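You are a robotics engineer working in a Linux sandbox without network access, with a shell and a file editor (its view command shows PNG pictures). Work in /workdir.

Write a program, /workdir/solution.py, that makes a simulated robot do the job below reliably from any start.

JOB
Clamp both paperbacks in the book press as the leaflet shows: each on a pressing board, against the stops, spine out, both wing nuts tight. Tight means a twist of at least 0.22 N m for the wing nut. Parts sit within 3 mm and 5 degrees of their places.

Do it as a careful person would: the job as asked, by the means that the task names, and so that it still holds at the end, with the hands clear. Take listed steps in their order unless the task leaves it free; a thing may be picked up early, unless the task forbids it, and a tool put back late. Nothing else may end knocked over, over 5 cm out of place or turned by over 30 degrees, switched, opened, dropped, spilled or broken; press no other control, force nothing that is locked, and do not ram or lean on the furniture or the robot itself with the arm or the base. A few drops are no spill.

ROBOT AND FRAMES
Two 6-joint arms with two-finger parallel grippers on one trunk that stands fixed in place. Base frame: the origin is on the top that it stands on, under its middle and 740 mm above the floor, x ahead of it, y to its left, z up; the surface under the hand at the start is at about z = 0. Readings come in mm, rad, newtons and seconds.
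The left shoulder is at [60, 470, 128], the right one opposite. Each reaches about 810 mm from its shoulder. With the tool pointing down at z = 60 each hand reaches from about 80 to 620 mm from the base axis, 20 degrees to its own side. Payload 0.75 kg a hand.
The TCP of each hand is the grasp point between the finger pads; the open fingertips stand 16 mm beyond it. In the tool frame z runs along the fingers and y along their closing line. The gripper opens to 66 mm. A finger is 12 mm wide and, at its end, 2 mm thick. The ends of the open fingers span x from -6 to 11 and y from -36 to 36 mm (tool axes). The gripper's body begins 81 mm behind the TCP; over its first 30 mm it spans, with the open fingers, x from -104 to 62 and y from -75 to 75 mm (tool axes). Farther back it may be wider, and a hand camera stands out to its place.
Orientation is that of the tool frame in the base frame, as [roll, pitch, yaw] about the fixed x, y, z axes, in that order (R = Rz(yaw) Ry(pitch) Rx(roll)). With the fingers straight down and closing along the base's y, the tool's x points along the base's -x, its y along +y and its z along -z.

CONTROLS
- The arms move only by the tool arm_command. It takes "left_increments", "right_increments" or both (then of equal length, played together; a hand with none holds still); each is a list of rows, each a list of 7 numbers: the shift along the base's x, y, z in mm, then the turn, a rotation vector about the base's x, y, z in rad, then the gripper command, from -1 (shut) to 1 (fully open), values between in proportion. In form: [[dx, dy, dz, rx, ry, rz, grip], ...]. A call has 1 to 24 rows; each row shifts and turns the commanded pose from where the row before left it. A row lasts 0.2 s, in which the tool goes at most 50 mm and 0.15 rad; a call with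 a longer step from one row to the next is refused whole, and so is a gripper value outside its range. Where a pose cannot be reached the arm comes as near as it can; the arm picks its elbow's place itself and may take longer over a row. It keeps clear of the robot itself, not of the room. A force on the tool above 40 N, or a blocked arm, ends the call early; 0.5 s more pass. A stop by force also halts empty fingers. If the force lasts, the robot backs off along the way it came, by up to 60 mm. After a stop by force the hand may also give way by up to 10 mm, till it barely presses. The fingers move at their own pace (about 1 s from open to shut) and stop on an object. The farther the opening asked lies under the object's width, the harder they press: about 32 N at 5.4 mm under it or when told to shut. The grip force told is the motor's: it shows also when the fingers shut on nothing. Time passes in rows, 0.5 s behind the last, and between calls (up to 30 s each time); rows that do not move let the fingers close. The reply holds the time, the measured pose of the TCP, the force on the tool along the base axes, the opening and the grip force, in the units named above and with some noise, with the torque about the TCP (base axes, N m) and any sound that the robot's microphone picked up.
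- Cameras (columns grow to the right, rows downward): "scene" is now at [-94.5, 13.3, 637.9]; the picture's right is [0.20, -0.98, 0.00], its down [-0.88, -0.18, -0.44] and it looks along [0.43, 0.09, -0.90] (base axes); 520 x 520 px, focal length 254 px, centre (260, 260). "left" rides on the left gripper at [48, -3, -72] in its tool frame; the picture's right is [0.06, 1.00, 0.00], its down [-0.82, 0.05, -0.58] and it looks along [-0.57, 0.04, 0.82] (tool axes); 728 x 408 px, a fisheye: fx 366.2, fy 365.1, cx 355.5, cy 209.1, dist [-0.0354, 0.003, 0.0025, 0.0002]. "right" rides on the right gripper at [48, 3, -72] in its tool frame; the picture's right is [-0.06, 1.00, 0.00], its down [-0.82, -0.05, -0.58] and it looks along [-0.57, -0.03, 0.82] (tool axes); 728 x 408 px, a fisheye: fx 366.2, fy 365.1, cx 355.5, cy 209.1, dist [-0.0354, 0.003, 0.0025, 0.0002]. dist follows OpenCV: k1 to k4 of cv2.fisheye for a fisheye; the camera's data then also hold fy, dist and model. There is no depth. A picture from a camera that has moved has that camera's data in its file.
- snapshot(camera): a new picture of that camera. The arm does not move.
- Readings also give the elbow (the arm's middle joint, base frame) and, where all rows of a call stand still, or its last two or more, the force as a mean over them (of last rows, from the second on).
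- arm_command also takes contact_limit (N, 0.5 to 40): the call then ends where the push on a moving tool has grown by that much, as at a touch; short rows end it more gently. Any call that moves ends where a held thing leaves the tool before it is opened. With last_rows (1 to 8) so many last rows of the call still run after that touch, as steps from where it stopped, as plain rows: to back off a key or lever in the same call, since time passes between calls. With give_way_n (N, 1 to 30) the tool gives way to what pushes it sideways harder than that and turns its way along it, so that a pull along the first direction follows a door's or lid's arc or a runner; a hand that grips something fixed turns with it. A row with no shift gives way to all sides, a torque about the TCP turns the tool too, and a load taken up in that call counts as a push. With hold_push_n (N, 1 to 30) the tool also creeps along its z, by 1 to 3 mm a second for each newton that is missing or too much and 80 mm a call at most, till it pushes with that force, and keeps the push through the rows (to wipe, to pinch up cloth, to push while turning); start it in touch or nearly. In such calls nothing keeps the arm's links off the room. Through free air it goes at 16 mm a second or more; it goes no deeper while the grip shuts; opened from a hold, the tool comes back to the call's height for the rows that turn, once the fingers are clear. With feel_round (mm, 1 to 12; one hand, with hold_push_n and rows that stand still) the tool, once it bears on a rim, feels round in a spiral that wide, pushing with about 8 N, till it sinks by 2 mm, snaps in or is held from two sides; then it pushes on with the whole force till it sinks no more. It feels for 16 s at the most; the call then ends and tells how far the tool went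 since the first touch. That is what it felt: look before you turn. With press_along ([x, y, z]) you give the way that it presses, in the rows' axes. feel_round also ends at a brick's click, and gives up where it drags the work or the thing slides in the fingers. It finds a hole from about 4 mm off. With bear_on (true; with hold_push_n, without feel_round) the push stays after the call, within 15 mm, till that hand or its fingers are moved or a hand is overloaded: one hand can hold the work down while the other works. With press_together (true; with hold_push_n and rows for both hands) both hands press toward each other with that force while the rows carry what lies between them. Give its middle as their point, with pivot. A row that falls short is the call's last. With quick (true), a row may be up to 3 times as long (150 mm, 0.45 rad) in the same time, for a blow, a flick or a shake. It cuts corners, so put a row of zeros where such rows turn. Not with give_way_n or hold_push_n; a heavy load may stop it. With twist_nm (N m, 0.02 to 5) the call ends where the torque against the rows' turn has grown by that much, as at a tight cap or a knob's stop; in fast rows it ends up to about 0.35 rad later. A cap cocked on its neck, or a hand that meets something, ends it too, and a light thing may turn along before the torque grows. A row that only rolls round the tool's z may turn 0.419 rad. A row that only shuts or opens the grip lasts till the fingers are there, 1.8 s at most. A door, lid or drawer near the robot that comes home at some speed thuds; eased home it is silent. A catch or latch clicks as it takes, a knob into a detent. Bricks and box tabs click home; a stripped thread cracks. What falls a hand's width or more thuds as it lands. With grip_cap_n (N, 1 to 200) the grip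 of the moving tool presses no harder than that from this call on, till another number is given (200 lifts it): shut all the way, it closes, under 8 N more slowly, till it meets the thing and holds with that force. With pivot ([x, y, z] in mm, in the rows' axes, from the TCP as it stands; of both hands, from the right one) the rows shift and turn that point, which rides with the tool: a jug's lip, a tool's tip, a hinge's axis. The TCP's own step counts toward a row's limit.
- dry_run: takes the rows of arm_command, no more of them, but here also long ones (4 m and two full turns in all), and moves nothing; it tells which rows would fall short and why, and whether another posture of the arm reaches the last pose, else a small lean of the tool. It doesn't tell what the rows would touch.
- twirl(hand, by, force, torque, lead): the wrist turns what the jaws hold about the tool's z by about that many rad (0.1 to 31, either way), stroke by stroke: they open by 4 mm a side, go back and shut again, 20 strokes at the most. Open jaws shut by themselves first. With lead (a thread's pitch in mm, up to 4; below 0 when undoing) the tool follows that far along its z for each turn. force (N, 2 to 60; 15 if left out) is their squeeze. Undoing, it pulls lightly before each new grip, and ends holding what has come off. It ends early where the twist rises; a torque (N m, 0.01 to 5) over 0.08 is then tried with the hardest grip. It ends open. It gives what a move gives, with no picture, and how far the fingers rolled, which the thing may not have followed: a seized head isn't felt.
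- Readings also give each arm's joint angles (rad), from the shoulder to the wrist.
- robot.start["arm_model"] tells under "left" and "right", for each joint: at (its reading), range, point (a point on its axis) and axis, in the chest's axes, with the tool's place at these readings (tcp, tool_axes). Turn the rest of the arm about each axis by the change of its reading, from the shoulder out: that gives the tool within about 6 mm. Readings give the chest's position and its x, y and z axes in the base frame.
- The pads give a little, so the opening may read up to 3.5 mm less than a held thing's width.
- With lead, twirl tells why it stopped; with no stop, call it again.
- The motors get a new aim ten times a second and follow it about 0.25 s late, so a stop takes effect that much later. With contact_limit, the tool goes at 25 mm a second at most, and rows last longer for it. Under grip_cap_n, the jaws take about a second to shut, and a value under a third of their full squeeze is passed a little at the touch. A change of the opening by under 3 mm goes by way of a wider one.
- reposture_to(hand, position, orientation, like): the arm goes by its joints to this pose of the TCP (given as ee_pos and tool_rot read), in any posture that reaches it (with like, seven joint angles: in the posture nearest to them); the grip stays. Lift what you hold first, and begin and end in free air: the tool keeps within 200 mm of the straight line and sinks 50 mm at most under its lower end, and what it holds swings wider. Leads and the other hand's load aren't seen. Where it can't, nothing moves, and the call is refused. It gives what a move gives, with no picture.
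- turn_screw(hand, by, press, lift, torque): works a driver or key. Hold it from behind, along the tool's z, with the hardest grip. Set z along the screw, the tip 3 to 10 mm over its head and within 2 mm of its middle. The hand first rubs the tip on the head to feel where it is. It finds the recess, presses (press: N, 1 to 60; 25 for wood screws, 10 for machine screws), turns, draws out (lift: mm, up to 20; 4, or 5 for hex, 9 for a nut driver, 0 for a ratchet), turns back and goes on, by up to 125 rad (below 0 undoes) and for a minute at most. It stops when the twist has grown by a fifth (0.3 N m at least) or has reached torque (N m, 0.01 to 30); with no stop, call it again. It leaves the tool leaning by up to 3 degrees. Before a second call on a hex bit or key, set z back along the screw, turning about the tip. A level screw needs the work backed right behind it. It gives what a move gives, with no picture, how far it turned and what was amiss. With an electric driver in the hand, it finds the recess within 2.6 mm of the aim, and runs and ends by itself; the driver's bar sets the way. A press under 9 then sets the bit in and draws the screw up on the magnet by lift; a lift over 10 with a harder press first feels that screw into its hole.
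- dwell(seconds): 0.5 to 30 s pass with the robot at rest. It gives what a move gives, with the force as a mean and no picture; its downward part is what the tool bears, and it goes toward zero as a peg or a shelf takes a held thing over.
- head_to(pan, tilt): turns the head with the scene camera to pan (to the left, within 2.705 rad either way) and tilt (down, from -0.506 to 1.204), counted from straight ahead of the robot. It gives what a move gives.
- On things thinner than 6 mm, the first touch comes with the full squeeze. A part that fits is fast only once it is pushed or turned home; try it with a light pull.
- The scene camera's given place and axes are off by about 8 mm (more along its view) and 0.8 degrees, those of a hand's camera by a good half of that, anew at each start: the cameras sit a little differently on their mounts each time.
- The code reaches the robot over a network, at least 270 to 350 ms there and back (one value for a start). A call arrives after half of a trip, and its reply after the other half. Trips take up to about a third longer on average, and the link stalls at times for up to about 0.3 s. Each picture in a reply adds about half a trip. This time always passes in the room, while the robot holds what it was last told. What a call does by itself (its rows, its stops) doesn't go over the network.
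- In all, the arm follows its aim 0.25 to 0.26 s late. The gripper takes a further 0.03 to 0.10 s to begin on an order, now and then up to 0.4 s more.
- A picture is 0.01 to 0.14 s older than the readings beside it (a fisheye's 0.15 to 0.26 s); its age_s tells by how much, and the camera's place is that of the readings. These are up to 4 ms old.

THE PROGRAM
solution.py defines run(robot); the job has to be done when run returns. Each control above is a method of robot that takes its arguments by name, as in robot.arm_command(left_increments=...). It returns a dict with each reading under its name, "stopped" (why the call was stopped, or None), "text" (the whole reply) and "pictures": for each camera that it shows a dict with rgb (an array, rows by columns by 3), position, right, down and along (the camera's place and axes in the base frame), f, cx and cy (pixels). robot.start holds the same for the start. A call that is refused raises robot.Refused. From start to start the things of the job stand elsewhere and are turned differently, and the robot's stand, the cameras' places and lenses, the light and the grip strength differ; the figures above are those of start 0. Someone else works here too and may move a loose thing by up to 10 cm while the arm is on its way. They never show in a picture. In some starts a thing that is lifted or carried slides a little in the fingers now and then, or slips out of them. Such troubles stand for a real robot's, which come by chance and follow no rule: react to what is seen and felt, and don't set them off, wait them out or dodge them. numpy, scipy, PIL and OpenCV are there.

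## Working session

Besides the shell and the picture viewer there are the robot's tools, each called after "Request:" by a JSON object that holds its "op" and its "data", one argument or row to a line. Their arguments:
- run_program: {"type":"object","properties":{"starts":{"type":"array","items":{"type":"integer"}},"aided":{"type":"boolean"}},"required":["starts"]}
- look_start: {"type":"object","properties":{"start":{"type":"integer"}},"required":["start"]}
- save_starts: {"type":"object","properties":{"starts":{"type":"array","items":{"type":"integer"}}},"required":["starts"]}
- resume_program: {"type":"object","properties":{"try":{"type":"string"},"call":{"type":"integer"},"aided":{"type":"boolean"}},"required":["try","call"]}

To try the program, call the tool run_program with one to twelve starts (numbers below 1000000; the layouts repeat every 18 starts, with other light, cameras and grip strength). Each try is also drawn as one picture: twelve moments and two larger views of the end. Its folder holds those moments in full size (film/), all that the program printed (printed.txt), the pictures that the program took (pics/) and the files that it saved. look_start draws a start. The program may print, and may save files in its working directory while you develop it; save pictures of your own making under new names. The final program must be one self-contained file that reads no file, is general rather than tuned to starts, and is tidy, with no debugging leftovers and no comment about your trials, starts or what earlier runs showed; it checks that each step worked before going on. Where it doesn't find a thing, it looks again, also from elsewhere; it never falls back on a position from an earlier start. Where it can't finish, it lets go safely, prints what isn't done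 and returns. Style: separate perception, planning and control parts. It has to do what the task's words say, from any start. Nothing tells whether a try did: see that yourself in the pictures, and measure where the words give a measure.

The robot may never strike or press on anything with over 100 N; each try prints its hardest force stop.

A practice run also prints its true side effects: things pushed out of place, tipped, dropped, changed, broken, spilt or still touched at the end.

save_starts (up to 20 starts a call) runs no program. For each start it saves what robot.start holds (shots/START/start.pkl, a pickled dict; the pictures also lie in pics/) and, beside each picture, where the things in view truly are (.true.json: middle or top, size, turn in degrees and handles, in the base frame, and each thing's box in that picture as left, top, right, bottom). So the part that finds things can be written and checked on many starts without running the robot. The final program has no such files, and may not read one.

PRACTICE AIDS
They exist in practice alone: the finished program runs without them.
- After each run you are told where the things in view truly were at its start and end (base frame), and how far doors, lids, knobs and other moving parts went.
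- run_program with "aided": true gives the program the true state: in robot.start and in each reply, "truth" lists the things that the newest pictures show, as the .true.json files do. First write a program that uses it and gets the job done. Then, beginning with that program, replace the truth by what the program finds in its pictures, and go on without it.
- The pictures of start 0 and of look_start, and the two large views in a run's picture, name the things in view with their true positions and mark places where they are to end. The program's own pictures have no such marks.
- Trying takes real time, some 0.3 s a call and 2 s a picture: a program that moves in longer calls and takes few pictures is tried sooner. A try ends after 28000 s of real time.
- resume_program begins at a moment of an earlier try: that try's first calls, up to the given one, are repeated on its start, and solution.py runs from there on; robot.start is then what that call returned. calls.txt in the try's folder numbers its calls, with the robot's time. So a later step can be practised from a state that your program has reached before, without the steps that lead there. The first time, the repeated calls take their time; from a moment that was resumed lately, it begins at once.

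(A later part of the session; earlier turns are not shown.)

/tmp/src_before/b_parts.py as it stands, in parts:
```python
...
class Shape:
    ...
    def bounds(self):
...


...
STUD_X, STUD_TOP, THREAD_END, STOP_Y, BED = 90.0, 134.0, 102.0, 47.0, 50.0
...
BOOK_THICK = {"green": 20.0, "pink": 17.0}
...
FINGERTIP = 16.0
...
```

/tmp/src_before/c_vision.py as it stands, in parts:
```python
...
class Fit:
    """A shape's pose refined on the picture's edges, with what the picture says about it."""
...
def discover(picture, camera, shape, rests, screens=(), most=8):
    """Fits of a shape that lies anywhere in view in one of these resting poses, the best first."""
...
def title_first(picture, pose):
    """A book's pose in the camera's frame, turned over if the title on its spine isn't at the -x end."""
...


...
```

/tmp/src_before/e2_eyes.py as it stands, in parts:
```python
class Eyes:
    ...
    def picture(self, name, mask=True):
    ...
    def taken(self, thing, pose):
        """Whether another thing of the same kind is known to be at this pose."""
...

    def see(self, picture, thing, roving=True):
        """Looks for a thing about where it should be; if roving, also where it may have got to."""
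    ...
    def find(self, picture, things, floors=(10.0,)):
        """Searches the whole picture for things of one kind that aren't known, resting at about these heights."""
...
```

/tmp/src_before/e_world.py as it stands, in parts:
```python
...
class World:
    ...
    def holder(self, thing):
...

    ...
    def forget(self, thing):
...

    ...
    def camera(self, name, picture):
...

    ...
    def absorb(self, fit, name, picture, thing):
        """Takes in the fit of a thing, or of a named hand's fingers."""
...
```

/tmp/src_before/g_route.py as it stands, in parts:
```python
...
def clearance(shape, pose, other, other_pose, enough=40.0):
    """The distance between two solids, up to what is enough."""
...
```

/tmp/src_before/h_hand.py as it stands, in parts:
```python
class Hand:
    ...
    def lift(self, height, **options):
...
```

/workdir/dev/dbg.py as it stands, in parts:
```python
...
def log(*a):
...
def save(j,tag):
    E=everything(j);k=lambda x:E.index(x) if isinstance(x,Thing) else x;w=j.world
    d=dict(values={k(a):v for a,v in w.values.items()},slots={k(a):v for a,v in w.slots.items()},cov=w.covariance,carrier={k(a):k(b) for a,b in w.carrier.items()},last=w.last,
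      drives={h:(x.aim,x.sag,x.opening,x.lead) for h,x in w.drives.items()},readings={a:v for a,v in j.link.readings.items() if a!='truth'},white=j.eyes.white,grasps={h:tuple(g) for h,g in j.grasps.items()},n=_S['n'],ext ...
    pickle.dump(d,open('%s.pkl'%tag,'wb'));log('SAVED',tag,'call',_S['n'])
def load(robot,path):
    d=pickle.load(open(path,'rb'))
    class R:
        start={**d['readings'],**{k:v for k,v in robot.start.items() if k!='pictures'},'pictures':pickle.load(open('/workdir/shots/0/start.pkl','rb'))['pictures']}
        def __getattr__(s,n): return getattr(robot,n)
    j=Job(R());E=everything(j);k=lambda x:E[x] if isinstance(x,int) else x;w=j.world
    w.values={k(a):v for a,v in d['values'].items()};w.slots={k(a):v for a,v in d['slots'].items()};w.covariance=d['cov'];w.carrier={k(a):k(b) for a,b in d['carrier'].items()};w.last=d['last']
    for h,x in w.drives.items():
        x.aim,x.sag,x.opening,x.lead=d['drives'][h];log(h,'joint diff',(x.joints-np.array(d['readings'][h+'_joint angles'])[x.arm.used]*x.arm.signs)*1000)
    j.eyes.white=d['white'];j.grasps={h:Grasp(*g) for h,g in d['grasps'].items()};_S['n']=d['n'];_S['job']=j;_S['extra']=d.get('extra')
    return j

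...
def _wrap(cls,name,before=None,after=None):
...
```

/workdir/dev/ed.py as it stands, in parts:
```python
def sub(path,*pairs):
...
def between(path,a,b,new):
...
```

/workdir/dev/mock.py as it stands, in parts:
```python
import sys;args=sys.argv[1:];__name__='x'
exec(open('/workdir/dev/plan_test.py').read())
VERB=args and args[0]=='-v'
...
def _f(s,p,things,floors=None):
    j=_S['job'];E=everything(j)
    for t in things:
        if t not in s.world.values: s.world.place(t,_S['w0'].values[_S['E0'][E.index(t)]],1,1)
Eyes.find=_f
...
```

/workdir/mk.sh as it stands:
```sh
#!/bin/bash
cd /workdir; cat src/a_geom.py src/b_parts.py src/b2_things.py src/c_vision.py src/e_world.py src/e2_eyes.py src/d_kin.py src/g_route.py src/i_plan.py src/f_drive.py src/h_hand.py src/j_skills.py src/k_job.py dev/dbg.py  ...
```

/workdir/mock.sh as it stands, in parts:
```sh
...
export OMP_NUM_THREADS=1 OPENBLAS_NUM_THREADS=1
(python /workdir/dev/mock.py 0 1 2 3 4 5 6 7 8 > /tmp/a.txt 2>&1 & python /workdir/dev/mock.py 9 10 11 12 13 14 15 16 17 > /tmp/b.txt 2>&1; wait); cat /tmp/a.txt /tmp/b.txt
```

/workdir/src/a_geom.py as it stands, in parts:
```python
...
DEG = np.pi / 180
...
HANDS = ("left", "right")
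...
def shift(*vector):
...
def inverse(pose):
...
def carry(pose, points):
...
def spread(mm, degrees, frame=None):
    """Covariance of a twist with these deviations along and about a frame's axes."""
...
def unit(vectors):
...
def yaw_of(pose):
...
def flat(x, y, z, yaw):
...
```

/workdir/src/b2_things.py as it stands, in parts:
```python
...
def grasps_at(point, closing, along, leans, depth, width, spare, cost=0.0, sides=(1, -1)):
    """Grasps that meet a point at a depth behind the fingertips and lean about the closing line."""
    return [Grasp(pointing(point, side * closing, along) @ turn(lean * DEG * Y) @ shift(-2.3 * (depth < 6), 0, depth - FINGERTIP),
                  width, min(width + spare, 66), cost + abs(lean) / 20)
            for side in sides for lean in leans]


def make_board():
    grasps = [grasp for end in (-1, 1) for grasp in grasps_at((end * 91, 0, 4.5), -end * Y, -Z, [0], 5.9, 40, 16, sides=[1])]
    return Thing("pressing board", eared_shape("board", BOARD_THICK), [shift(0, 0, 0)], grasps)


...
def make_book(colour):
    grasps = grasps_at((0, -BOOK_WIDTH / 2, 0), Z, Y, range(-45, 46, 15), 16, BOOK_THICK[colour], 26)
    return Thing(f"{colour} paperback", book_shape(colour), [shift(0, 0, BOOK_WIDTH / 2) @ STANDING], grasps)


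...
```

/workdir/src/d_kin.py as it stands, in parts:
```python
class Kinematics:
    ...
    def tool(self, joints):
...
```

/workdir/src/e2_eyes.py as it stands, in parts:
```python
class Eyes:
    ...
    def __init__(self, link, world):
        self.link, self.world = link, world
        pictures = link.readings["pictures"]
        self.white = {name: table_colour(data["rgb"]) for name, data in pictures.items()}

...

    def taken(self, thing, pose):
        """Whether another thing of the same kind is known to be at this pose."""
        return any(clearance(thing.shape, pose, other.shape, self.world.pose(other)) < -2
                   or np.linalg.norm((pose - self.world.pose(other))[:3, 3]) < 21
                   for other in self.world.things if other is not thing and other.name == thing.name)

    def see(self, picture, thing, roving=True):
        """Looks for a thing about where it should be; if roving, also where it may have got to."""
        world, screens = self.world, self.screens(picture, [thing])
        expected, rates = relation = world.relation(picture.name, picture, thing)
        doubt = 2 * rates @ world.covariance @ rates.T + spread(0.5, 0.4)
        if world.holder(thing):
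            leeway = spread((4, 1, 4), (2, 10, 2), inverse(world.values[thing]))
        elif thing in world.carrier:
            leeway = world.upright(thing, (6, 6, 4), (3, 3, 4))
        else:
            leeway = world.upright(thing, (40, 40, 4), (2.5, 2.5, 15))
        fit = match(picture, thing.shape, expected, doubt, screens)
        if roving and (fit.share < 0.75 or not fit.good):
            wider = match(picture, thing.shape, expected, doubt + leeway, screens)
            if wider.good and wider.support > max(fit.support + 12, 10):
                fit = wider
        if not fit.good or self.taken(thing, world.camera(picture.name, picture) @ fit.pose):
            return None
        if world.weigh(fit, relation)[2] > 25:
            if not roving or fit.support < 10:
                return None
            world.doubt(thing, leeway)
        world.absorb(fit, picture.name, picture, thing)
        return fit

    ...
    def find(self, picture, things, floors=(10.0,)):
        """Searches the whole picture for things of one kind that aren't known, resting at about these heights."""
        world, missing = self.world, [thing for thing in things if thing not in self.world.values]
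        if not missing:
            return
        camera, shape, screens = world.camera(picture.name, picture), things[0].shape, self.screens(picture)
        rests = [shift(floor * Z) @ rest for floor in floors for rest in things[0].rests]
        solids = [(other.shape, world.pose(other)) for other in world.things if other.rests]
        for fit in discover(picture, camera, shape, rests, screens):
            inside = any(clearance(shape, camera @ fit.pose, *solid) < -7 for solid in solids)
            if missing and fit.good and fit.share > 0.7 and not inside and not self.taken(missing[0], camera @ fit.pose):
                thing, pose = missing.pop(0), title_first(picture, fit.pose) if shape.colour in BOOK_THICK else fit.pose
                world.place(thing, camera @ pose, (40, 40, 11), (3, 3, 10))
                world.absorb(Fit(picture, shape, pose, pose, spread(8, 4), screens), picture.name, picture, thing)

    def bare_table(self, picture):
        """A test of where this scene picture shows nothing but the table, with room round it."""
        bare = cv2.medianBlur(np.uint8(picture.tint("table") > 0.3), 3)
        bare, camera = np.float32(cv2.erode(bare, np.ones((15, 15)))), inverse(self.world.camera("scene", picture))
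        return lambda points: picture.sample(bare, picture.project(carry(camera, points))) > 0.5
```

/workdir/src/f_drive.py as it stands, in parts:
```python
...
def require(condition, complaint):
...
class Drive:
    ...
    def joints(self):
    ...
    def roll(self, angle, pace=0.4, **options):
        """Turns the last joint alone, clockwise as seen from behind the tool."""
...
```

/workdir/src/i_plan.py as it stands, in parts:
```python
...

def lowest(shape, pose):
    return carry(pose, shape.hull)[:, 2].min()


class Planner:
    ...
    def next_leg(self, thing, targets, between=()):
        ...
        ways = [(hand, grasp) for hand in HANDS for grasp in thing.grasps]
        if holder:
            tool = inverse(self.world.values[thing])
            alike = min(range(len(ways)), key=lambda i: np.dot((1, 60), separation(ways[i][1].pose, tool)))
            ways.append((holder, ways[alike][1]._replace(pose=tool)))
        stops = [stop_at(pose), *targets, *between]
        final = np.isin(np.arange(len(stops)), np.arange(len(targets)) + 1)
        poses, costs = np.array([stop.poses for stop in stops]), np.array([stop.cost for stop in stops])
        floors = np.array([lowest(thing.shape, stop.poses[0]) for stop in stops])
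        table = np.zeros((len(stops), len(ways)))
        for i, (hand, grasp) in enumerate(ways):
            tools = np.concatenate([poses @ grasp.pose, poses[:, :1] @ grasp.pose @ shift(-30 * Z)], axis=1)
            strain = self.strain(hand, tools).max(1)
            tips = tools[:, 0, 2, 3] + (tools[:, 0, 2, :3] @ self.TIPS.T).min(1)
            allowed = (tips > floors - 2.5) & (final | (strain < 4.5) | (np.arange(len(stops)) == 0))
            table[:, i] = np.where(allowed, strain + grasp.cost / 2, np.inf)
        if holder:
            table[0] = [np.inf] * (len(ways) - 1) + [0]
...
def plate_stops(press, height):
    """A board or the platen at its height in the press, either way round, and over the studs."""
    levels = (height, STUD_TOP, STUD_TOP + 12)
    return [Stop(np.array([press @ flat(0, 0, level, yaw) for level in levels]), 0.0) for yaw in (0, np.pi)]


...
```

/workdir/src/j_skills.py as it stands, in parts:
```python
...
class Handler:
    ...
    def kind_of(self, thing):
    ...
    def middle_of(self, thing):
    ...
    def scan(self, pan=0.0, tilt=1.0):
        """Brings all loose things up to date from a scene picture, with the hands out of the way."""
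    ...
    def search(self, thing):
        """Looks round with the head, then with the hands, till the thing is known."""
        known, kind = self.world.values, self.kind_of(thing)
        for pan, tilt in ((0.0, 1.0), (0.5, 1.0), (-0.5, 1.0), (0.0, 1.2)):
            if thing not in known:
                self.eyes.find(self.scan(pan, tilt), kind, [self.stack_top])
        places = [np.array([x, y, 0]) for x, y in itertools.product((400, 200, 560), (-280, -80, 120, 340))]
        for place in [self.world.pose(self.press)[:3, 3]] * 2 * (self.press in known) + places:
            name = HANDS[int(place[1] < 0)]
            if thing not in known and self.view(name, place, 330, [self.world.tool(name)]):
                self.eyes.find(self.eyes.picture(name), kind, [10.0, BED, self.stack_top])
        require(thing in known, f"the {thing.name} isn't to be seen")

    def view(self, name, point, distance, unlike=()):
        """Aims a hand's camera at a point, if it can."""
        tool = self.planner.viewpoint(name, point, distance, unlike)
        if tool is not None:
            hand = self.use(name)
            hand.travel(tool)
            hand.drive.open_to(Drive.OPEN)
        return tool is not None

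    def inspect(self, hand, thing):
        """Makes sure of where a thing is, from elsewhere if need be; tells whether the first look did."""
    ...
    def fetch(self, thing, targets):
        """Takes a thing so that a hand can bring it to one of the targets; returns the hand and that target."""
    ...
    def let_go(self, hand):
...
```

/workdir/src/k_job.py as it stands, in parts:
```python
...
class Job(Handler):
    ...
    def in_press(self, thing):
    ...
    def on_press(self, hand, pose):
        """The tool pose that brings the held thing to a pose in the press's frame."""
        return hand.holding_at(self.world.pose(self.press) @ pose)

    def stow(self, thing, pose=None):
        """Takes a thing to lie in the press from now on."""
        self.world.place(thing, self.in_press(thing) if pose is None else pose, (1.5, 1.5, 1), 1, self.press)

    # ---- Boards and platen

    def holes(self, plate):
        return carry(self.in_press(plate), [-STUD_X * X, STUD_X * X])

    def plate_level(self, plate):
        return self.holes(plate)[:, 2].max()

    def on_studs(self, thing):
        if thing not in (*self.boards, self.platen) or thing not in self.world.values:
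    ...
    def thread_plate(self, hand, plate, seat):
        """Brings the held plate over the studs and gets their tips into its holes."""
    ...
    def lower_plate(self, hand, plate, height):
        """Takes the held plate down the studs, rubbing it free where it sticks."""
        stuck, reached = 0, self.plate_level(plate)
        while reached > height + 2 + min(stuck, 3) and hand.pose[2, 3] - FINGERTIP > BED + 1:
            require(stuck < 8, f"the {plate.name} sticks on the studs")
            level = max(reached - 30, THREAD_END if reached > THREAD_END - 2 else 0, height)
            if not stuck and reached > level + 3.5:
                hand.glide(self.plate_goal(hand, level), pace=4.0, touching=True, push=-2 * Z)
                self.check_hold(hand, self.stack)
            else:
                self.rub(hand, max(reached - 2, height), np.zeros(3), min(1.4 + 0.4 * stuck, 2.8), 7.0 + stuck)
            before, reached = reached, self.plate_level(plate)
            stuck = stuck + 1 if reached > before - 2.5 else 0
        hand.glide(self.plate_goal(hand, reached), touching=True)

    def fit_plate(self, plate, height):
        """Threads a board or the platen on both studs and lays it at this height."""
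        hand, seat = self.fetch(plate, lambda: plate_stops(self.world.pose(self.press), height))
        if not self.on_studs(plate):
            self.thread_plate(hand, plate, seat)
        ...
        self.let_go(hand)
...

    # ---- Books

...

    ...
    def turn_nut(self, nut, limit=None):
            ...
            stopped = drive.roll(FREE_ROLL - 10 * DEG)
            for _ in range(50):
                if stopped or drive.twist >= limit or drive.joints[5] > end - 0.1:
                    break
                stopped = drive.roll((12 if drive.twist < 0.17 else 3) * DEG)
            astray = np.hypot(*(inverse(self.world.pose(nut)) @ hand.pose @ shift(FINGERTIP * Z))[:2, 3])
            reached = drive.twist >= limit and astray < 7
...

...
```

```bash
cd /workdir && cat > /tmp/e.py <<'E'
import sys;sys.path.insert(0,'/workdir/dev')
from ed import *
sub('src/b2_things.py',
'''    grasps = [grasp for end in (-1, 1) for grasp in grasps_at((end * 91, 0, 4.5), -end * Y, -Z, [0], 5.9, 40, 16, sides=[1])]
''','''    grasps = [grasp for end, (depth, cost) in itertools.product((-1, 1), ((10, 0.0), (5.9, 4.0)))
              for grasp in grasps_at((end * 91, 0, 4.5), -end * Y, -Z, [0], depth, 40, 16, cost, sides=[1])]
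''',
'''@ shift(-2.3 * (depth < 6), 0, depth - FINGERTIP),''','''@ shift(-2.3 * (depth < 10.5), 0, depth - FINGERTIP),''',
'''range(-45, 46, 15), 16, BOOK_THICK[colour], 26)''','''range(-45, 46, 15), 23, BOOK_THICK[colour], 26)''')
sub('src/i_plan.py',
'''        floors = np.array([lowest(thing.shape, stop.poses[0]) for stop in stops])
''','''        floors = np.array([min(lowest(thing.shape, stop.poses[0]), 12) for stop in stops])
''',
'''    levels = (height, STUD_TOP, STUD_TOP + 12)''','''    levels = (height + 6, STUD_TOP, STUD_TOP + 12)''')
between('src/e2_eyes.py','    def taken(','    def see(','''    def taken(self, thing, pose, sight=0 * Z):
        """Whether another thing of the same kind is at this pose, or a loose one on this line of sight through it."""
        middle = thing.shape.bounds.mean(0)
        for other in self.world.things:
            if other is not thing and other.name == thing.name:
                off = carry(pose - self.world.pose(other), middle)
                off -= (other not in self.world.carrier) * (off @ sight) * sight
                if np.linalg.norm(off) < 25 or clearance(thing.shape, pose, other.shape, self.world.pose(other)) < -2:
                    return True
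        return False

''')
between('src/e2_eyes.py','        for fit in discover(','    def bare_table','''        for fit in discover(picture, camera, shape, rests, screens):
            middle = carry(fit.pose, shape.bounds.mean(0))
            if not missing or not fit.good or fit.share < 0.7 or self.taken(missing[0], camera @ fit.pose, camera[:3, :3] @ unit(middle)):
                continue
            if all(clearance(shape, camera @ fit.pose, *solid) > -7 for solid in solids):
                thing, pose = missing.pop(0), title_first(picture, fit.pose) if shape.colour in BOOK_THICK else fit.pose
                world.place(thing, camera @ pose, (40, 40, 11), (3, 3, 10))
                world.absorb(Fit(picture, shape, pose, pose, spread(8, 4), screens), picture.name, picture, thing)
                self.pixels[thing] = picture.focal[0] * np.ptp(shape.bounds[:, 0]) / np.linalg.norm(middle)

    def vague(self, thing):
        """Whether a loose thing was too small, where it was found, to tell how it lies."""
        return thing in self.world.values and thing not in self.world.carrier and self.pixels[thing] < 25

''')
sub('src/e2_eyes.py','''        self.link, self.world = link, world
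''','''        self.link, self.world, self.pixels = link, world, {}
''')
between('src/j_skills.py','        known, kind = self.world.values','    def view(','''        known, kind = self.world.values, self.kind_of(thing)
        for pan, tilt in ((0.0, 1.0), (0.5, 1.0), (-0.5, 1.0), (0.0, 1.2)):
            if thing not in known:
                self.eyes.find(self.scan(pan, tilt), kind, [self.stack_top])
            if self.eyes.vague(thing):
                self.examine(kind, self.middle_of(thing), 200)
        places = [np.array([x, y, 0]) for x, y in itertools.product((400, 200, 560), (-280, -80, 120, 340))]
        for place in [self.middle_of(self.press)] * 2 + places if self.press in known else places:
            if thing not in known:
                self.examine(kind, place, 330, [self.world.tool(nearer_hand(place))])
        require(thing in known, f"the {thing.name} isn't to be seen")

    def examine(self, kind, point, distance, unlike=()):
        """Looks for things of a kind with a hand's camera, in place of any vague idea of them."""
        name = nearer_hand(point)
        if self.view(name, point, distance, unlike):
            for thing in filter(self.eyes.vague, kind):
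                self.world.forget(thing)
            self.eyes.find(self.eyes.picture(name), kind, [4.0, 22.0, BED, self.stack_top])

''')
sub('src/i_plan.py','''def lowest(shape, pose):''','''def nearer_hand(point):
    return HANDS[int(point[1] < 0)]


def lowest(shape, pose):''')
between('src/k_job.py','        stuck, reached = 0, self.plate_level(plate)','            require(stuck < 8','''        stuck, reached = 0, self.plate_level(plate)
        height = max(height, BED - carry(inverse(self.world.values[plate]), FINGERTIP * Z)[2])
        while reached > height + 2 + min(stuck, 3):
''')
between('src/k_job.py','    def fit_plate(','    # ---- Books','''    def lies_flat(self, plate, height):
        return plate in self.stack and np.abs(self.holes(plate)[:, 2] - height).max() < 3

    def fit_plate(self, plate, height):
        """Threads a board or the platen on both studs and lays it at this height."""
        self.search(plate)
        if self.on_studs(plate) and not self.world.holder(plate):
            self.adopt(plate)
            if self.lies_flat(plate, height):
                return
        hand, seat = self.fetch(plate, lambda: plate_stops(self.world.pose(self.press), height))
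        if not self.on_studs(plate):
            self.thread_plate(hand, plate, seat)
        self.lower_plate(hand, plate, height)
        self.let_go(hand)
        self.stow(plate, flat(0, 0, height, np.pi * round(yaw_of(self.in_press(plate)) / np.pi)))
        hand.lift(STUD_TOP + 35 - hand.pose[2, 3] + FINGERTIP)
        self.inspect(hand, plate)
        require(self.lies_flat(plate, height), f"the {plate.name} doesn't lie flat")

''')
sub('src/k_job.py','''    # ---- Boards and platen
''','''    def adopt(self, thing):
        """Has a close look at a thing that was found in the press, and takes it to belong there."""
        name = nearer_hand(self.middle_of(thing))
        self.view(name, self.middle_of(thing), 230)
        self.inspect(self.hands[name], thing)
        self.stow(thing)

    # ---- Boards and platen
''',
'''            for _ in range(50):
                if stopped or drive.twist >= limit or drive.joints[5] > end - 0.1:
                    break
                stopped = drive.roll((12 if drive.twist < 0.17 else 3) * DEG)
''','''            for _ in range(60):
                if stopped or drive.twist >= limit or drive.joints[5] > end - 0.1:
                    break
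                stopped = drive.roll((12 if drive.twist < 0.17 else 3) * DEG * (1 if limit == self.SNUG else 0.4))
''')
sub('dev/dbg.py',"white=j.eyes.white,grasps","white=j.eyes.white,pixels={k(a):v for a,v in j.eyes.pixels.items()},grasps","j.eyes.white=d['white'];","j.eyes.white=d['white'];j.eyes.pixels={k(a):v for a,v in d['pixels'].items()};")
sub('dev/mock.py',"s.world.place(t,_S['w0'].values[_S['E0'][E.index(t)]],1,1)","s.world.place(t,_S['w0'].values[_S['E0'][E.index(t)]],1,1);s.pixels[t]=15 if p.name=='scene' and t in j.nuts else 99")
E
python /tmp/e.py && cat >> dev/dbg.py <<'E'
_wrap(Job,'examine',after=lambda j,r,kind,*a:log('EXAMINE',[(t.name[:5],list(map(round,j.middle_of(t))),round(yaw_of(j.world.pose(t))/DEG),round(j.world.pose(t)[2,2],2)) for t in kind if t in j.world.values]))
E
./mk.sh && time ./mock.sh | cut -c1-250
```

```text
Still running in the background as job /tmp/bash_jobs.1000/a0e7b704b4da (pid 5939).
```

```bash
cd /workdir; cat /tmp/bash_jobs.1000/a0e7b704b4da/rc; cat /tmp/bash_jobs.1000/a0e7b704b4da/stdout | cut -c1-250 | head -60; cat /tmp/bash_jobs.1000/a0e7b704b4da/stderr | head; pgrep -af mock.py
```

```text
0
pr:L[0] gr:R[3] gr:L[10] pr:L[0] pi:R[3] pi:L[10] pl:R[10] pl:L[3] wi:R[22] l lean 0 wi:R[0] wi:L[0] l lean 0 Both paperbacks are clamped.
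start 0 calls 579 rows 3907 107s
pr:L[0] gr:R[4] pr:L[0] pi:R[3] pl:R[3] pl:L[8] wi:R[2] l lean 0 wi:R[2] l lean 0 Both paperbacks are clamped.
start 1 calls 503 rows 3466 63s
pr:L[0] gr:R[3] pr:L[0] pi:R[3] pl:L[7] wi:R[2] l lean 0 wi:R[0] wi:L[0] l lean 0 Both paperbacks are clamped.
start 2 calls 494 rows 3347 61s
pr:L[0] gr:R[3] gr:L[10] pr:L[0] pi:R[3] pi:L[10] pl:R[3] pl:L[8] wi:R[4] l lean 0 wi:R[6] l lean 4 Both paperbacks are clamped.
start 3 calls 560 rows 3766 64s
pr:L[0] gr:R[4] gr:L[10] pr:L[0] pi:R[3] pi:L[10] pl:R[3] pl:L[9] wi:R[22] l lean 0 wi:R[27] wi:L[0] l lean 0 Both paperbacks are clamped.
start 4 calls 572 rows 3882 65s
pr:L[0] gr:R[3] gr:L[10] pr:L[0] pi:R[3] pi:L[10] pl:R[0] wi:R[3] l lean 4 wi:R[22] l lean 16 Both paperbacks are clamped.
start 5 calls 519 rows 3528 65s
pr:L[0] gr:R[2] gr:L[10] pr:L[0] pi:R[2] pi:L[3] pl:R[2] wi:R[1] r lean 0 wi:R[2] l lean 0 Both paperbacks are clamped.
start 6 calls 528 rows 3624 109s
pr:L[0] gr:R[4] pr:L[0] pi:R[3] pl:R[3] pl:L[4] wi:R[5] l lean 0 wi:R[5] l lean 0 Both paperbacks are clamped.
start 7 calls 497 rows 3410 91s
pr:L[0] gr:R[4] gr:L[10] pr:L[0] pi:R[3] pi:L[10] pl:R[3] pl:L[3] wi:R[5] l lean 8 wi:R[0] wi:L[0] l lean 0 Both paperbacks are clamped.
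start 8 calls 566 rows 3777 79s
pr:L[2] gr:R[8] pr:L[0] pi:R[6] pl:R[7] wi:R[0] r lean 0 wi:R[1] wi:L[0] l lean 0 Both paperbacks are clamped.
start 9 calls 505 rows 3481 98s
pr:L[0] gr:R[4] pr:L[0] pi:R[3] pl:R[3] pl:L[5] wi:R[2] l lean 0 wi:R[9] l lean 0 Both paperbacks are clamped.
start 10 calls 520 rows 3548 65s
pr:L[0] gr:R[4] gr:L[10] pr:L[0] pi:R[3] pi:L[10] pl:R[3] pl:L[10] wi:R[5] l lean 0 wi:R[11] l lean 4 Both paperbacks are clamped.
start 11 calls 543 rows 3702 68s
pr:L[0] gr:R[4] gr:L[10] pr:L[0] pi:R[4] pi:L[10] pl:L[0] wi:R[2] l lean 0 wi:R[0] wi:L[4] l lean 4 Both paperbacks are clamped.
start 12 calls 541 rows 3667 66s
pr:L[0] gr:R[3] pr:L[0] pi:R[2] pl:R[3] pl:L[9] wi:R[2] l lean 0 wi:R[10] wi:L[11] l lean 0 Both paperbacks are clamped.
start 13 calls 527 rows 3606 62s
pr:L[2] gr:R[3] gr:L[10] pr:L[0] pi:R[3] pi:L[10] pl:L[0] wi:R[22] l lean 0 wi:R[0] wi:L[0] l lean 0 Both paperbacks are clamped.
start 14 calls 558 rows 3775 74s
pr:L[0] gr:R[4] pr:L[0] pi:R[3] pl:R[6] wi:R[4] l lean 0 wi:R[0] wi:L[0] l lean 0 Both paperbacks are clamped.
start 15 calls 499 rows 3393 102s
pr:L[0] gr:R[8] pr:L[0] pi:R[7] pl:R[3] pl:L[3] wi:R[2] l lean 0 wi:R[1] wi:L[0] l lean 0 Both paperbacks are clamped.
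start 16 calls 549 rows 3620 94s
pr:L[0] gr:R[3] pr:L[0] pi:R[3] pl:R[3] pl:L[5] wi:R[4] l lean 0 wi:R[2] l lean 20 Both paperbacks are clamped.
start 17 calls 512 rows 3659 77s

real	11m49.687s
user	23m16.474s
sys	0m1.510s
```

Request:
{"op": "run_program", "data": {
  "starts": [22,23,24,26,27,29,30,31,32,34,35,38]
}}

```text
start 22: the program ran to its end; ended at 370 s after 119 calls; force stops 0; side effects: none; picture: runs/025_start22/film.png
truly, at the start (base frame, mm): press base middle [237.0, 135.0, 67.0], turned 177.0 degrees; pressing board middle [288.0, 472.0, 27.0], turned -108.0 degrees; green paperback middle [409.0, -79.0, 61.0], turned -91.0 degrees; pressing board middle [400.0, 436.0, 27.0], turned -108.0 degrees; pink paperback middle [408.0, -134.0, 61.0], turned -91.0 degrees; press platen middle [265.0, -162.0, 43.0], turned -91.0 degrees; wing nut middle [340.0, -220.0, 20.0], turned 61.0 degrees; wing nut middle [620.0, -202.0, 12.0], turned 177.0 degrees; press parts holder middle [353.0, -163.0, 15.0], turned -91.0 degrees; book press leaflet middle [615.0, 144.0, 133.0], turned -90.0 degrees; board rest middle [344.0, 454.0, 11.0], turned -108.0 degrees; chalk packet middle [680.0, -335.0, 70.0], turned -93.0 degrees
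truly, at the end (base frame, mm): press base middle [237.0, 136.0, 67.0], turned 177.0 degrees; pressing board middle [288.0, 472.0, 27.0], turned -108.0 degrees; green paperback middle [409.0, -79.0, 61.0], turned -91.0 degrees; pressing board middle [369.0, 545.0, 31.0], turned 39.0 degrees; pink paperback middle [408.0, -134.0, 61.0], turned -91.0 degrees; press platen middle [265.0, -162.0, 43.0], turned -91.0 degrees; wing nut middle [340.0, -220.0, 20.0], turned 61.0 degrees; wing nut middle [620.0, -202.0, 12.0], turned 177.0 degrees; board rest middle [344.0, 454.0, 11.0], turned -108.0 degrees
Trouble: the pressing board sticks on the studs.
Trouble: the pressing board sticks on the studs.
Trouble: no hand can bring the pressing board to its place.
Trouble: no hand can bring the pressing board to its place.
Not done: put in the first board, put in the green paperback, put in the second board, put in the pink paperback, put on the platen, screw on the first wing nut, screw on the second wing nut, tighten the wing nuts.

start 23: the program ran to its end; ended at 656 s after 266 calls; force stops 0; side effects: none; picture: runs/025_start23/film.png
truly, at the start (base frame, mm): press base middle [365.0, 19.0, 67.0], turned -169.0 degrees; pressing board middle [268.0, 424.0, 27.0], turned -116.0 degrees; green paperback middle [410.0, -135.0, 61.0], turned -90.0 degrees; pressing board middle [373.0, 372.0, 27.0], turned -116.0 degrees; pink paperback middle [410.0, -190.0, 61.0], turned -90.0 degrees; press platen middle [267.0, -220.0, 43.0], turned -90.0 degrees; wing nut middle [370.0, -323.0, 20.0], turned 33.0 degrees; wing nut middle [547.0, -304.0, 12.0], turned -75.0 degrees; book press leaflet middle [614.0, 57.0, 133.0], turned -90.0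 degrees; press parts holder middle [355.0, -220.0, 15.0], turned -90.0 degrees; board rest middle [321.0, 398.0, 11.0], turned -116.0 degrees
truly, at the end (base frame, mm): press base middle [365.0, 19.0, 67.0], turned -169.0 degrees; pressing board middle [268.0, 424.0, 27.0], turned -116.0 degrees; green paperback middle [368.0, 25.0, 69.0], turned 145.0 degrees; pressing board middle [366.0, 18.0, 55.0], turned 11.0 degrees; pink paperback middle [410.0, -190.0, 61.0], turned -90.0 degrees; press platen middle [267.0, -220.0, 43.0], turned -90.0 degrees; wing nut middle [370.0, -323.0, 20.0], turned 33.0 degrees; wing nut middle [547.0, -304.0, 12.0], turned -75.0 degrees; board rest middle [321.0, 398.0, 11.0], turned -116.0 degrees; press parts holder middle [355.0, -220.0, 15.0], turned -90.0 degrees
Trouble: the green paperback doesn't come to its place.
Trouble: the green paperback doesn't come to its place.
Trouble: the green paperback doesn't come to its place.
Trouble: the green paperback doesn't come to its place.
Not done: put in the green paperback, put in the second board, put in the pink paperback, put on the platen, screw on the first wing nut, screw on the second wing nut, tighten the wing nuts.

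start 24: the program ran to its end; ended at 1970 s after 819 calls; force stops 0; side effects: none; picture: runs/025_start24/film.png
truly, at the start (base frame, mm): press base middle [236.0, 24.0, 67.0], turned -110.0 degrees; pressing board middle [252.0, 336.0, 27.0], turned -91.0 degrees; green paperback middle [408.0, -184.0, 61.0], turned -90.0 degrees; pressing board middle [370.0, 333.0, 27.0], turned -91.0 degrees; pink paperback middle [408.0, -239.0, 61.0], turned -90.0 degrees; press platen middle [265.0, -269.0, 43.0], turned -90.0 degrees; wing nut middle [368.0, -329.0, 20.0], turned -90.0 degrees; wing nut middle [431.0, -313.0, 20.0], turned 0.0 degrees; press parts holder middle [353.0, -269.0, 15.0], turned -90.0 degrees; board rest middle [311.0, 335.0, 11.0], turned -91.0 degrees; drawing pin packet middle [680.0, 475.0, 70.0], turned -91.0 degrees; price tag packet middle [660.0, 595.0, 85.0], turned -86.0 degrees; paper clip packet middle [680.0, 475.0, 42.0], turned -86.0 degrees; index card packet middle [660.0, 595.0, 51.0], turned -93.0 degrees; rubber band packet middle [680.0, 475.0, 14.0], turned -93.0 degrees; envelope packet middle [660.0, 595.0, 17.0], turned -88.0 degrees
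truly, at the end (base frame, mm): press base middle [236.0, 24.0, 67.0], turned -110.0 degrees; pressing board middle [235.0, 24.0, 54.0], turned 70.0 degrees; green paperback middle [231.0, 26.0, 69.0], turned 42.0 degrees; pressing board middle [235.0, 23.0, 83.0], turned -110.0 degrees; pink paperback middle [230.0, 25.0, 96.0], turned 54.0 degrees; press platen middle [236.0, 25.0, 126.0], turned -111.0 degrees; wing nut middle [205.0, -60.0, 133.0], turned 6.0 degrees; wing nut middle [267.0, 108.0, 133.0], turned 60.0 degrees; board rest middle [311.0, 335.0, 11.0], turned -91.0 degrees; press parts holder middle [353.0, -269.0, 15.0], turned -90.0 degrees
Both paperbacks are clamped.

start 26: the program ran to its end; ended at 2103 s after 901 calls; force stops 0; side effects: none; picture: runs/025_start26/film.png
truly, at the start (base frame, mm): press base middle [352.0, 106.0, 67.0], turned 136.0 degrees; pressing board middle [260.0, 453.0, 27.0], turned -101.0 degrees; green paperback middle [410.0, -85.0, 61.0], turned -90.0 degrees; pressing board middle [376.0, 429.0, 27.0], turned -101.0 degrees; pink paperback middle [410.0, -140.0, 61.0], turned -90.0 degrees; press platen middle [267.0, -170.0, 43.0], turned -90.0 degrees; wing nut middle [356.0, -257.0, 20.0], turned 19.0 degrees; wing nut middle [474.0, -252.0, 20.0], turned -36.0 degrees; press parts holder middle [355.0, -170.0, 15.0], turned -90.0 degrees; book press leaflet middle [627.0, 114.0, 133.0], turned -91.0 degrees; board rest middle [318.0, 441.0, 11.0], turned -101.0 degrees; chalk packet middle [680.0, -335.0, 70.0], turned -93.0 degrees
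truly, at the end (base frame, mm): press base middle [352.0, 106.0, 67.0], turned 136.0 degrees; pressing board middle [352.0, 105.0, 83.0], turned -44.0 degrees; green paperback middle [357.0, 110.0, 69.0], turned -23.0 degrees; pressing board middle [352.0, 105.0, 54.0], turned -44.0 degrees; pink paperback middle [356.0, 111.0, 96.0], turned -27.0 degrees; press platen middle [353.0, 106.0, 126.0], turned 136.0 degrees; wing nut middle [417.0, 44.0, 133.0], turned -52.0 degrees; wing nut middle [287.0, 168.0, 133.0], turned -93.0 degrees; board rest middle [318.0, 441.0, 11.0], turned -101.0 degrees
Both paperbacks are clamped.

start 27: the program ran to its end; ended at 1743 s after 754 calls; force stops 0; side effects: none; picture: runs/025_start27/film.png
truly, at the start (base frame, mm): press base middle [327.0, 36.0, 67.0], turned -121.0 degrees; pressing board middle [221.0, 325.0, 27.0], turned -85.0 degrees; green paperback middle [410.0, -185.0, 61.0], turned -90.0 degrees; pressing board middle [338.0, 335.0, 27.0], turned -85.0 degrees; pink paperback middle [410.0, -240.0, 61.0], turned -90.0 degrees; press platen middle [173.0, -245.0, 26.0], turned -101.0 degrees; wing nut middle [387.0, -373.0, 20.0], turned 136.0 degrees; wing nut middle [495.0, -334.0, 20.0], turned -56.0 degrees; press parts holder middle [355.0, -270.0, 15.0], turned -90.0 degrees; board rest middle [279.0, 330.0, 11.0], turned -85.0 degrees; price tag packet middle [660.0, 595.0, 85.0], turned -86.0 degrees
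truly, at the end (base frame, mm): press base middle [327.0, 36.0, 67.0], turned -121.0 degrees; pressing board middle [326.0, 36.0, 83.0], turned 58.0 degrees; green paperback middle [322.0, 40.0, 69.0], turned 41.0 degrees; pressing board middle [327.0, 36.0, 54.0], turned -121.0 degrees; pink paperback middle [322.0, 39.0, 96.0], turned 47.0 degrees; press platen middle [327.0, 36.0, 126.0], turned 59.0 degrees; wing nut middle [374.0, 113.0, 133.0], turned 51.0 degrees; wing nut middle [280.0, -41.0, 133.0], turned -125.0 degrees; board rest middle [279.0, 330.0, 11.0], turned -85.0 degrees; press parts holder middle [355.0, -270.0, 15.0], turned -90.0 degrees
Both paperbacks are clamped.

start 29: the program ran to its end; ended at 2088 s after 864 calls; force stops 0; side effects: none; picture: runs/025_start29/film.png
truly, at the start (base frame, mm): press base middle [319.0, 94.0, 67.0], turned 175.0 degrees; pressing board middle [290.0, 391.0, 27.0], turned -68.0 degrees; green paperback middle [406.0, -69.0, 61.0], turned -90.0 degrees; pressing board middle [399.0, 436.0, 27.0], turned -68.0 degrees; pink paperback middle [406.0, -124.0, 61.0], turned -90.0 degrees; press platen middle [407.0, -304.0, 26.0], turned -180.0 degrees; wing nut middle [342.0, -204.0, 20.0], turned 10.0 degrees; wing nut middle [521.0, -218.0, 7.0], turned -104.0 degrees; press parts holder middle [351.0, -154.0, 15.0], turned -90.0 degrees; book press leaflet middle [616.0, 159.0, 133.0], turned -92.0 degrees; board rest middle [344.0, 414.0, 11.0], turned -68.0 degrees; chalk packet middle [680.0, -335.0, 70.0], turned -93.0 degrees; eraser packet middle [680.0, -335.0, 42.0], turned -88.0 degrees; staple packet middle [680.0, -335.0, 14.0], turned -91.0 degrees; book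 pocket packet middle [660.0, -455.0, 85.0], turned -88.0 degrees; carbon paper packet middle [660.0, -455.0, 51.0], turned -91.0 degrees
truly, at the end (base frame, mm): press base middle [319.0, 94.0, 67.0], turned 175.0 degrees; pressing board middle [319.0, 94.0, 83.0], turned 175.0 degrees; green paperback middle [319.0, 100.0, 69.0], turned 171.0 degrees; pressing board middle [320.0, 95.0, 54.0], turned -5.0 degrees; pink paperback middle [320.0, 100.0, 96.0], turned 174.0 degrees; press platen middle [319.0, 93.0, 126.0], turned 175.0 degrees; wing nut middle [409.0, 86.0, 133.0], turned 158.0 degrees; wing nut middle [229.0, 102.0, 133.0], turned -125.0 degrees; board rest middle [344.0, 414.0, 11.0], turned -68.0 degrees
Trouble: the pressing board sticks on the studs.
Both paperbacks are clamped.

start 30: the program ran to its end; ended at 1852 s after 780 calls; force stops 0; side effects: none; picture: runs/025_start30/film.png
truly, at the start (base frame, mm): press base middle [326.0, 95.0, 67.0], turned -175.0 degrees; pressing board middle [232.0, 408.0, 27.0], turned -94.0 degrees; green paperback middle [401.0, -68.0, 61.0], turned -90.0 degrees; pressing board middle [349.0, 399.0, 27.0], turned -94.0 degrees; pink paperback middle [402.0, -123.0, 61.0], turned -90.0 degrees; press platen middle [137.0, -147.0, 21.0], turned -77.0 degrees; wing nut middle [379.0, -242.0, 20.0], turned -114.0 degrees; wing nut middle [479.0, -245.0, 20.0], turned -146.0 degrees; press parts holder middle [347.0, -153.0, 15.0], turned -90.0 degrees; book press leaflet middle [608.0, 183.0, 133.0], turned -89.0 degrees; board rest middle [290.0, 403.0, 11.0], turned -94.0 degrees; chalk packet middle [680.0, -335.0, 70.0], turned -93.0 degrees; eraser packet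 middle [680.0, -335.0, 42.0], turned -88.0 degrees
truly, at the end (base frame, mm): press base middle [326.0, 96.0, 67.0], turned -174.0 degrees; pressing board middle [325.0, 95.0, 83.0], turned -174.0 degrees; green paperback middle [323.0, 101.0, 69.0], turned -100.0 degrees; pressing board middle [325.0, 96.0, 54.0], turned -174.0 degrees; pink paperback middle [326.0, 101.0, 96.0], turned -118.0 degrees; press platen middle [326.0, 95.0, 126.0], turned 6.0 degrees; wing nut middle [236.0, 87.0, 133.0], turned 61.0 degrees; wing nut middle [415.0, 104.0, 133.0], turned -148.0 degrees; board rest middle [290.0, 403.0, 11.0], turned -94.0 degrees
Both paperbacks are clamped.

start 31: the program ran to its end; ended at 2336 s after 941 calls; force stops 0; side effects: none; picture: runs/025_start31/film.png
truly, at the start (base frame, mm): press base middle [262.0, 148.0, 67.0], turned 37.0 degrees; pressing board middle [302.0, 459.0, 27.0], turned -103.0 degrees; green paperback middle [410.0, -85.0, 61.0], turned -90.0 degrees; pressing board middle [417.0, 432.0, 27.0], turned -103.0 degrees; pink paperback middle [410.0, -140.0, 61.0], turned -90.0 degrees; press platen middle [267.0, -170.0, 43.0], turned -90.0 degrees; wing nut middle [369.0, -201.0, 20.0], turned -105.0 degrees; wing nut middle [519.0, -219.0, 7.0], turned 66.0 degrees; press parts holder middle [355.0, -170.0, 15.0], turned -90.0 degrees; book press leaflet middle [629.0, 164.0, 133.0], turned -89.0 degrees; board rest middle [359.0, 445.0, 11.0], turned -103.0 degrees; chalk packet middle [680.0, -335.0, 70.0], turned -93.0 degrees
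truly, at the end (base frame, mm): press base middle [262.0, 148.0, 67.0], turned 37.0 degrees; pressing board middle [262.0, 149.0, 54.0], turned 37.0 degrees; green paperback middle [265.0, 144.0, 69.0], turned -155.0 degrees; pressing board middle [261.0, 149.0, 83.0], turned 37.0 degrees; pink paperback middle [266.0, 145.0, 96.0], turned -135.0 degrees; press platen middle [263.0, 149.0, 126.0], turned -143.0 degrees; wing nut middle [190.0, 94.0, 133.0], turned 48.0 degrees; wing nut middle [333.0, 203.0, 133.0], turned -58.0 degrees; board rest middle [359.0, 445.0, 11.0], turned -103.0 degrees
Trouble: the green paperback doesn't come to its place.
Trouble: no hand can bring the wing nut to its place.
Trouble: no hand can bring the wing nut to its place.
Both paperbacks are clamped.

start 32: the program ran to its end; ended at 1830 s after 786 calls; force stops 1, the hardest at 54 N; side effects: none; picture: runs/025_start32/film.png
truly, at the start (base frame, mm): press base middle [194.0, 126.0, 67.0], turned -172.0 degrees; pressing board middle [220.0, 398.0, 27.0], turned -89.0 degrees; green paperback middle [354.0, -82.0, 61.0], turned -92.0 degrees; pressing board middle [338.0, 399.0, 27.0], turned -89.0 degrees; pink paperback middle [352.0, -137.0, 61.0], turned -92.0 degrees; press platen middle [208.0, -161.0, 43.0], turned -92.0 degrees; wing nut middle [309.0, -225.0, 20.0], turned -92.0 degrees; wing nut middle [418.0, -200.0, 20.0], turned -93.0 degrees; press parts holder middle [296.0, -164.0, 15.0], turned -92.0 degrees; book press leaflet middle [534.0, 194.0, 133.0], turned -85.0 degrees; chalk packet middle [630.0, -335.0, 70.0], turned -93.0 degrees; eraser packet middle [630.0, -335.0, 42.0], turned -88.0 degrees; staple packet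 middle [630.0, -335.0, 14.0], turned -91.0 degrees; book pocket packet middle [610.0, -455.0, 85.0], turned -88.0 degrees; carbon paper packet middle [610.0, -455.0, 51.0], turned -91.0 degrees; receipt slip packet middle [610.0, -455.0, 17.0], turned -86.0 degrees
truly, at the end (base frame, mm): press base middle [193.0, 128.0, 67.0], turned -173.0 degrees; pressing board middle [193.0, 128.0, 54.0], turned -173.0 degrees; green paperback middle [192.0, 133.0, 69.0], turned -50.0 degrees; pressing board middle [192.0, 128.0, 83.0], turned -173.0 degrees; pink paperback middle [192.0, 134.0, 96.0], turned -38.0 degrees; press platen middle [194.0, 127.0, 126.0], turned 7.0 degrees; wing nut middle [104.0, 117.0, 133.0], turned 61.0 degrees; wing nut middle [282.0, 139.0, 133.0], turned -27.0 degrees; board rest middle [279.0, 398.0, 11.0], turned -89.0 degrees; book pocket packet middle [610.0, -455.0, 85.0], turned -88.0 degrees; carbon paper packet middle [610.0, -455.0, 51.0], turned -91.0 degrees; drawing pin packet middle [630.0, 575.0, 70.0], turned -91.0 degrees
Trouble: the left hand was stopped in row 2 (left hand): the force on the tool passed its limit at 54 N (the readings are from after the stop); the commanded pose is now the measured one.
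Both paperbacks are clamped.

start 34: the program ran to its end; ended at 1868 s after 775 calls; force stops 0; side effects: none; picture: runs/025_start34/film.png
truly, at the start (base frame, mm): press base middle [345.0, 138.0, 67.0], turned -101.0 degrees; pressing board middle [283.0, 466.0, 27.0], turned -102.0 degrees; green paperback middle [410.0, -85.0, 61.0], turned -90.0 degrees; pressing board middle [398.0, 442.0, 27.0], turned -102.0 degrees; pink paperback middle [410.0, -140.0, 61.0], turned -90.0 degrees; press platen middle [267.0, -170.0, 43.0], turned -90.0 degrees; wing nut middle [353.0, -207.0, 20.0], turned 144.0 degrees; wing nut middle [474.0, -241.0, 20.0], turned -54.0 degrees; press parts holder middle [355.0, -170.0, 15.0], turned -90.0 degrees; book press leaflet middle [615.0, 79.0, 133.0], turned -89.0 degrees; board rest middle [341.0, 454.0, 11.0], turned -102.0 degrees; chalk packet middle [680.0, -335.0, 70.0], turned -93.0 degrees
truly, at the end (base frame, mm): press base middle [344.0, 139.0, 67.0], turned -101.0 degrees; pressing board middle [344.0, 138.0, 83.0], turned -101.0 degrees; green paperback middle [339.0, 140.0, 69.0], turned 69.0 degrees; pressing board middle [345.0, 138.0, 54.0], turned -101.0 degrees; pink paperback middle [339.0, 140.0, 96.0], turned 75.0 degrees; press platen middle [345.0, 138.0, 126.0], turned 79.0 degrees; wing nut middle [362.0, 227.0, 132.0], turned -1.0 degrees; wing nut middle [326.0, 51.0, 133.0], turned -133.0 degrees; board rest middle [340.0, 454.0, 11.0], turned -102.0 degrees
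Trouble: the right hand was stopped in row 9 (right hand): the held thing left the tool; the commanded pose is now the measured one.
Trouble: the right hand was stopped in row 9 (right hand): the held thing left the tool; the commanded pose is now the measured one.
Both paperbacks are clamped.

start 35: the program ran to its end; ended at 556 s after 232 calls; force stops 0; side effects: none; picture: runs/025_start35/film.png
truly, at the start (base frame, mm): press base middle [361.0, 16.0, 67.0], turned -10.0 degrees; pressing board middle [277.0, 266.0, 27.0], turned -57.0 degrees; green paperback middle [410.0, -135.0, 61.0], turned -90.0 degrees; pressing board middle [376.0, 330.0, 27.0], turned -57.0 degrees; pink paperback middle [410.0, -190.0, 61.0], turned -90.0 degrees; press platen middle [267.0, -220.0, 43.0], turned -90.0 degrees; wing nut middle [370.0, -280.0, 20.0], turned -90.0 degrees; wing nut middle [484.0, -269.0, 20.0], turned -136.0 degrees; press parts holder middle [355.0, -220.0, 15.0], turned -90.0 degrees; book press leaflet middle [621.0, 43.0, 133.0], turned -88.0 degrees; board rest middle [326.0, 298.0, 11.0], turned -57.0 degrees; chalk packet middle [680.0, -385.0, 70.0], turned -93.0 degrees; eraser packet middle [680.0, -385.0, 42.0], turned -88.0 degrees; staple packet middle [680.0, -385.0, 14.0], turned -91.0 degrees; book pocket packet middle [660.0, -505.0, 85.0], turned -88.0 degrees; carbon paper packet middle [660.0, -505.0, 51.0], turned -91.0 degrees
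truly, at the end (base frame, mm): press base middle [361.0, 16.0, 67.0], turned -10.0 degrees; pressing board middle [361.0, 17.0, 55.0], turned -10.0 degrees; green paperback middle [363.0, 10.0, 69.0], turned -148.0 degrees; pressing board middle [376.0, 330.0, 27.0], turned -57.0 degrees; pink paperback middle [404.0, -220.0, 61.0], turned -89.0 degrees; press platen middle [262.0, -253.0, 43.0], turned -89.0 degrees; wing nut middle [366.0, -311.0, 20.0], turned -89.0 degrees; wing nut middle [480.0, -297.0, 20.0], turned -135.0 degrees; board rest middle [326.0, 298.0, 11.0], turned -57.0 degrees; press parts holder middle [350.0, -252.0, 15.0], turned -89.0 degrees
Trouble: the green paperback doesn't come to its place.
Trouble: the green paperback doesn't come to its place.
Trouble: the green paperback doesn't come to its place.
Trouble: the green paperback doesn't come to its place.
Not done: put in the green paperback, put in the second board, put in the pink paperback, put on the platen, screw on the first wing nut, screw on the second wing nut, tighten the wing nuts.

start 38: the program ran to its end; ended at 1638 s after 708 calls; force stops 0; side effects: none; picture: runs/025_start38/film.png
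truly, at the start (base frame, mm): press base middle [314.0, 143.0, 67.0], turned 16.0 degrees; pressing board middle [314.0, 445.0, 27.0], turned -90.0 degrees; green paperback middle [408.0, -69.0, 61.0], turned -90.0 degrees; pressing board middle [432.0, 445.0, 27.0], turned -90.0 degrees; pink paperback middle [409.0, -124.0, 61.0], turned -90.0 degrees; press platen middle [176.0, -183.0, 26.0], turned 97.0 degrees; wing nut middle [393.0, -184.0, 20.0], turned 78.0 degrees; wing nut middle [488.0, -192.0, 20.0], turned -136.0 degrees; press parts holder middle [354.0, -155.0, 15.0], turned -89.0 degrees; book press leaflet middle [619.0, 100.0, 133.0], turned -91.0 degrees; board rest middle [373.0, 445.0, 11.0], turned -90.0 degrees; chalk packet middle [680.0, -335.0, 70.0], turned -93.0 degrees
truly, at the end (base frame, mm): press base middle [314.0, 143.0, 67.0], turned 16.0 degrees; pressing board middle [315.0, 143.0, 54.0], turned 17.0 degrees; green paperback middle [317.0, 138.0, 69.0], turned 98.0 degrees; pressing board middle [314.0, 143.0, 83.0], turned 16.0 degrees; pink paperback middle [317.0, 138.0, 96.0], turned 96.0 degrees; press platen middle [315.0, 143.0, 126.0], turned -164.0 degrees; wing nut middle [228.0, 118.0, 133.0], turned -48.0 degrees; wing nut middle [400.0, 168.0, 133.0], turned -154.0 degrees; board rest middle [373.0, 445.0, 11.0], turned -90.0 degrees
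Both paperbacks are clamped.
```

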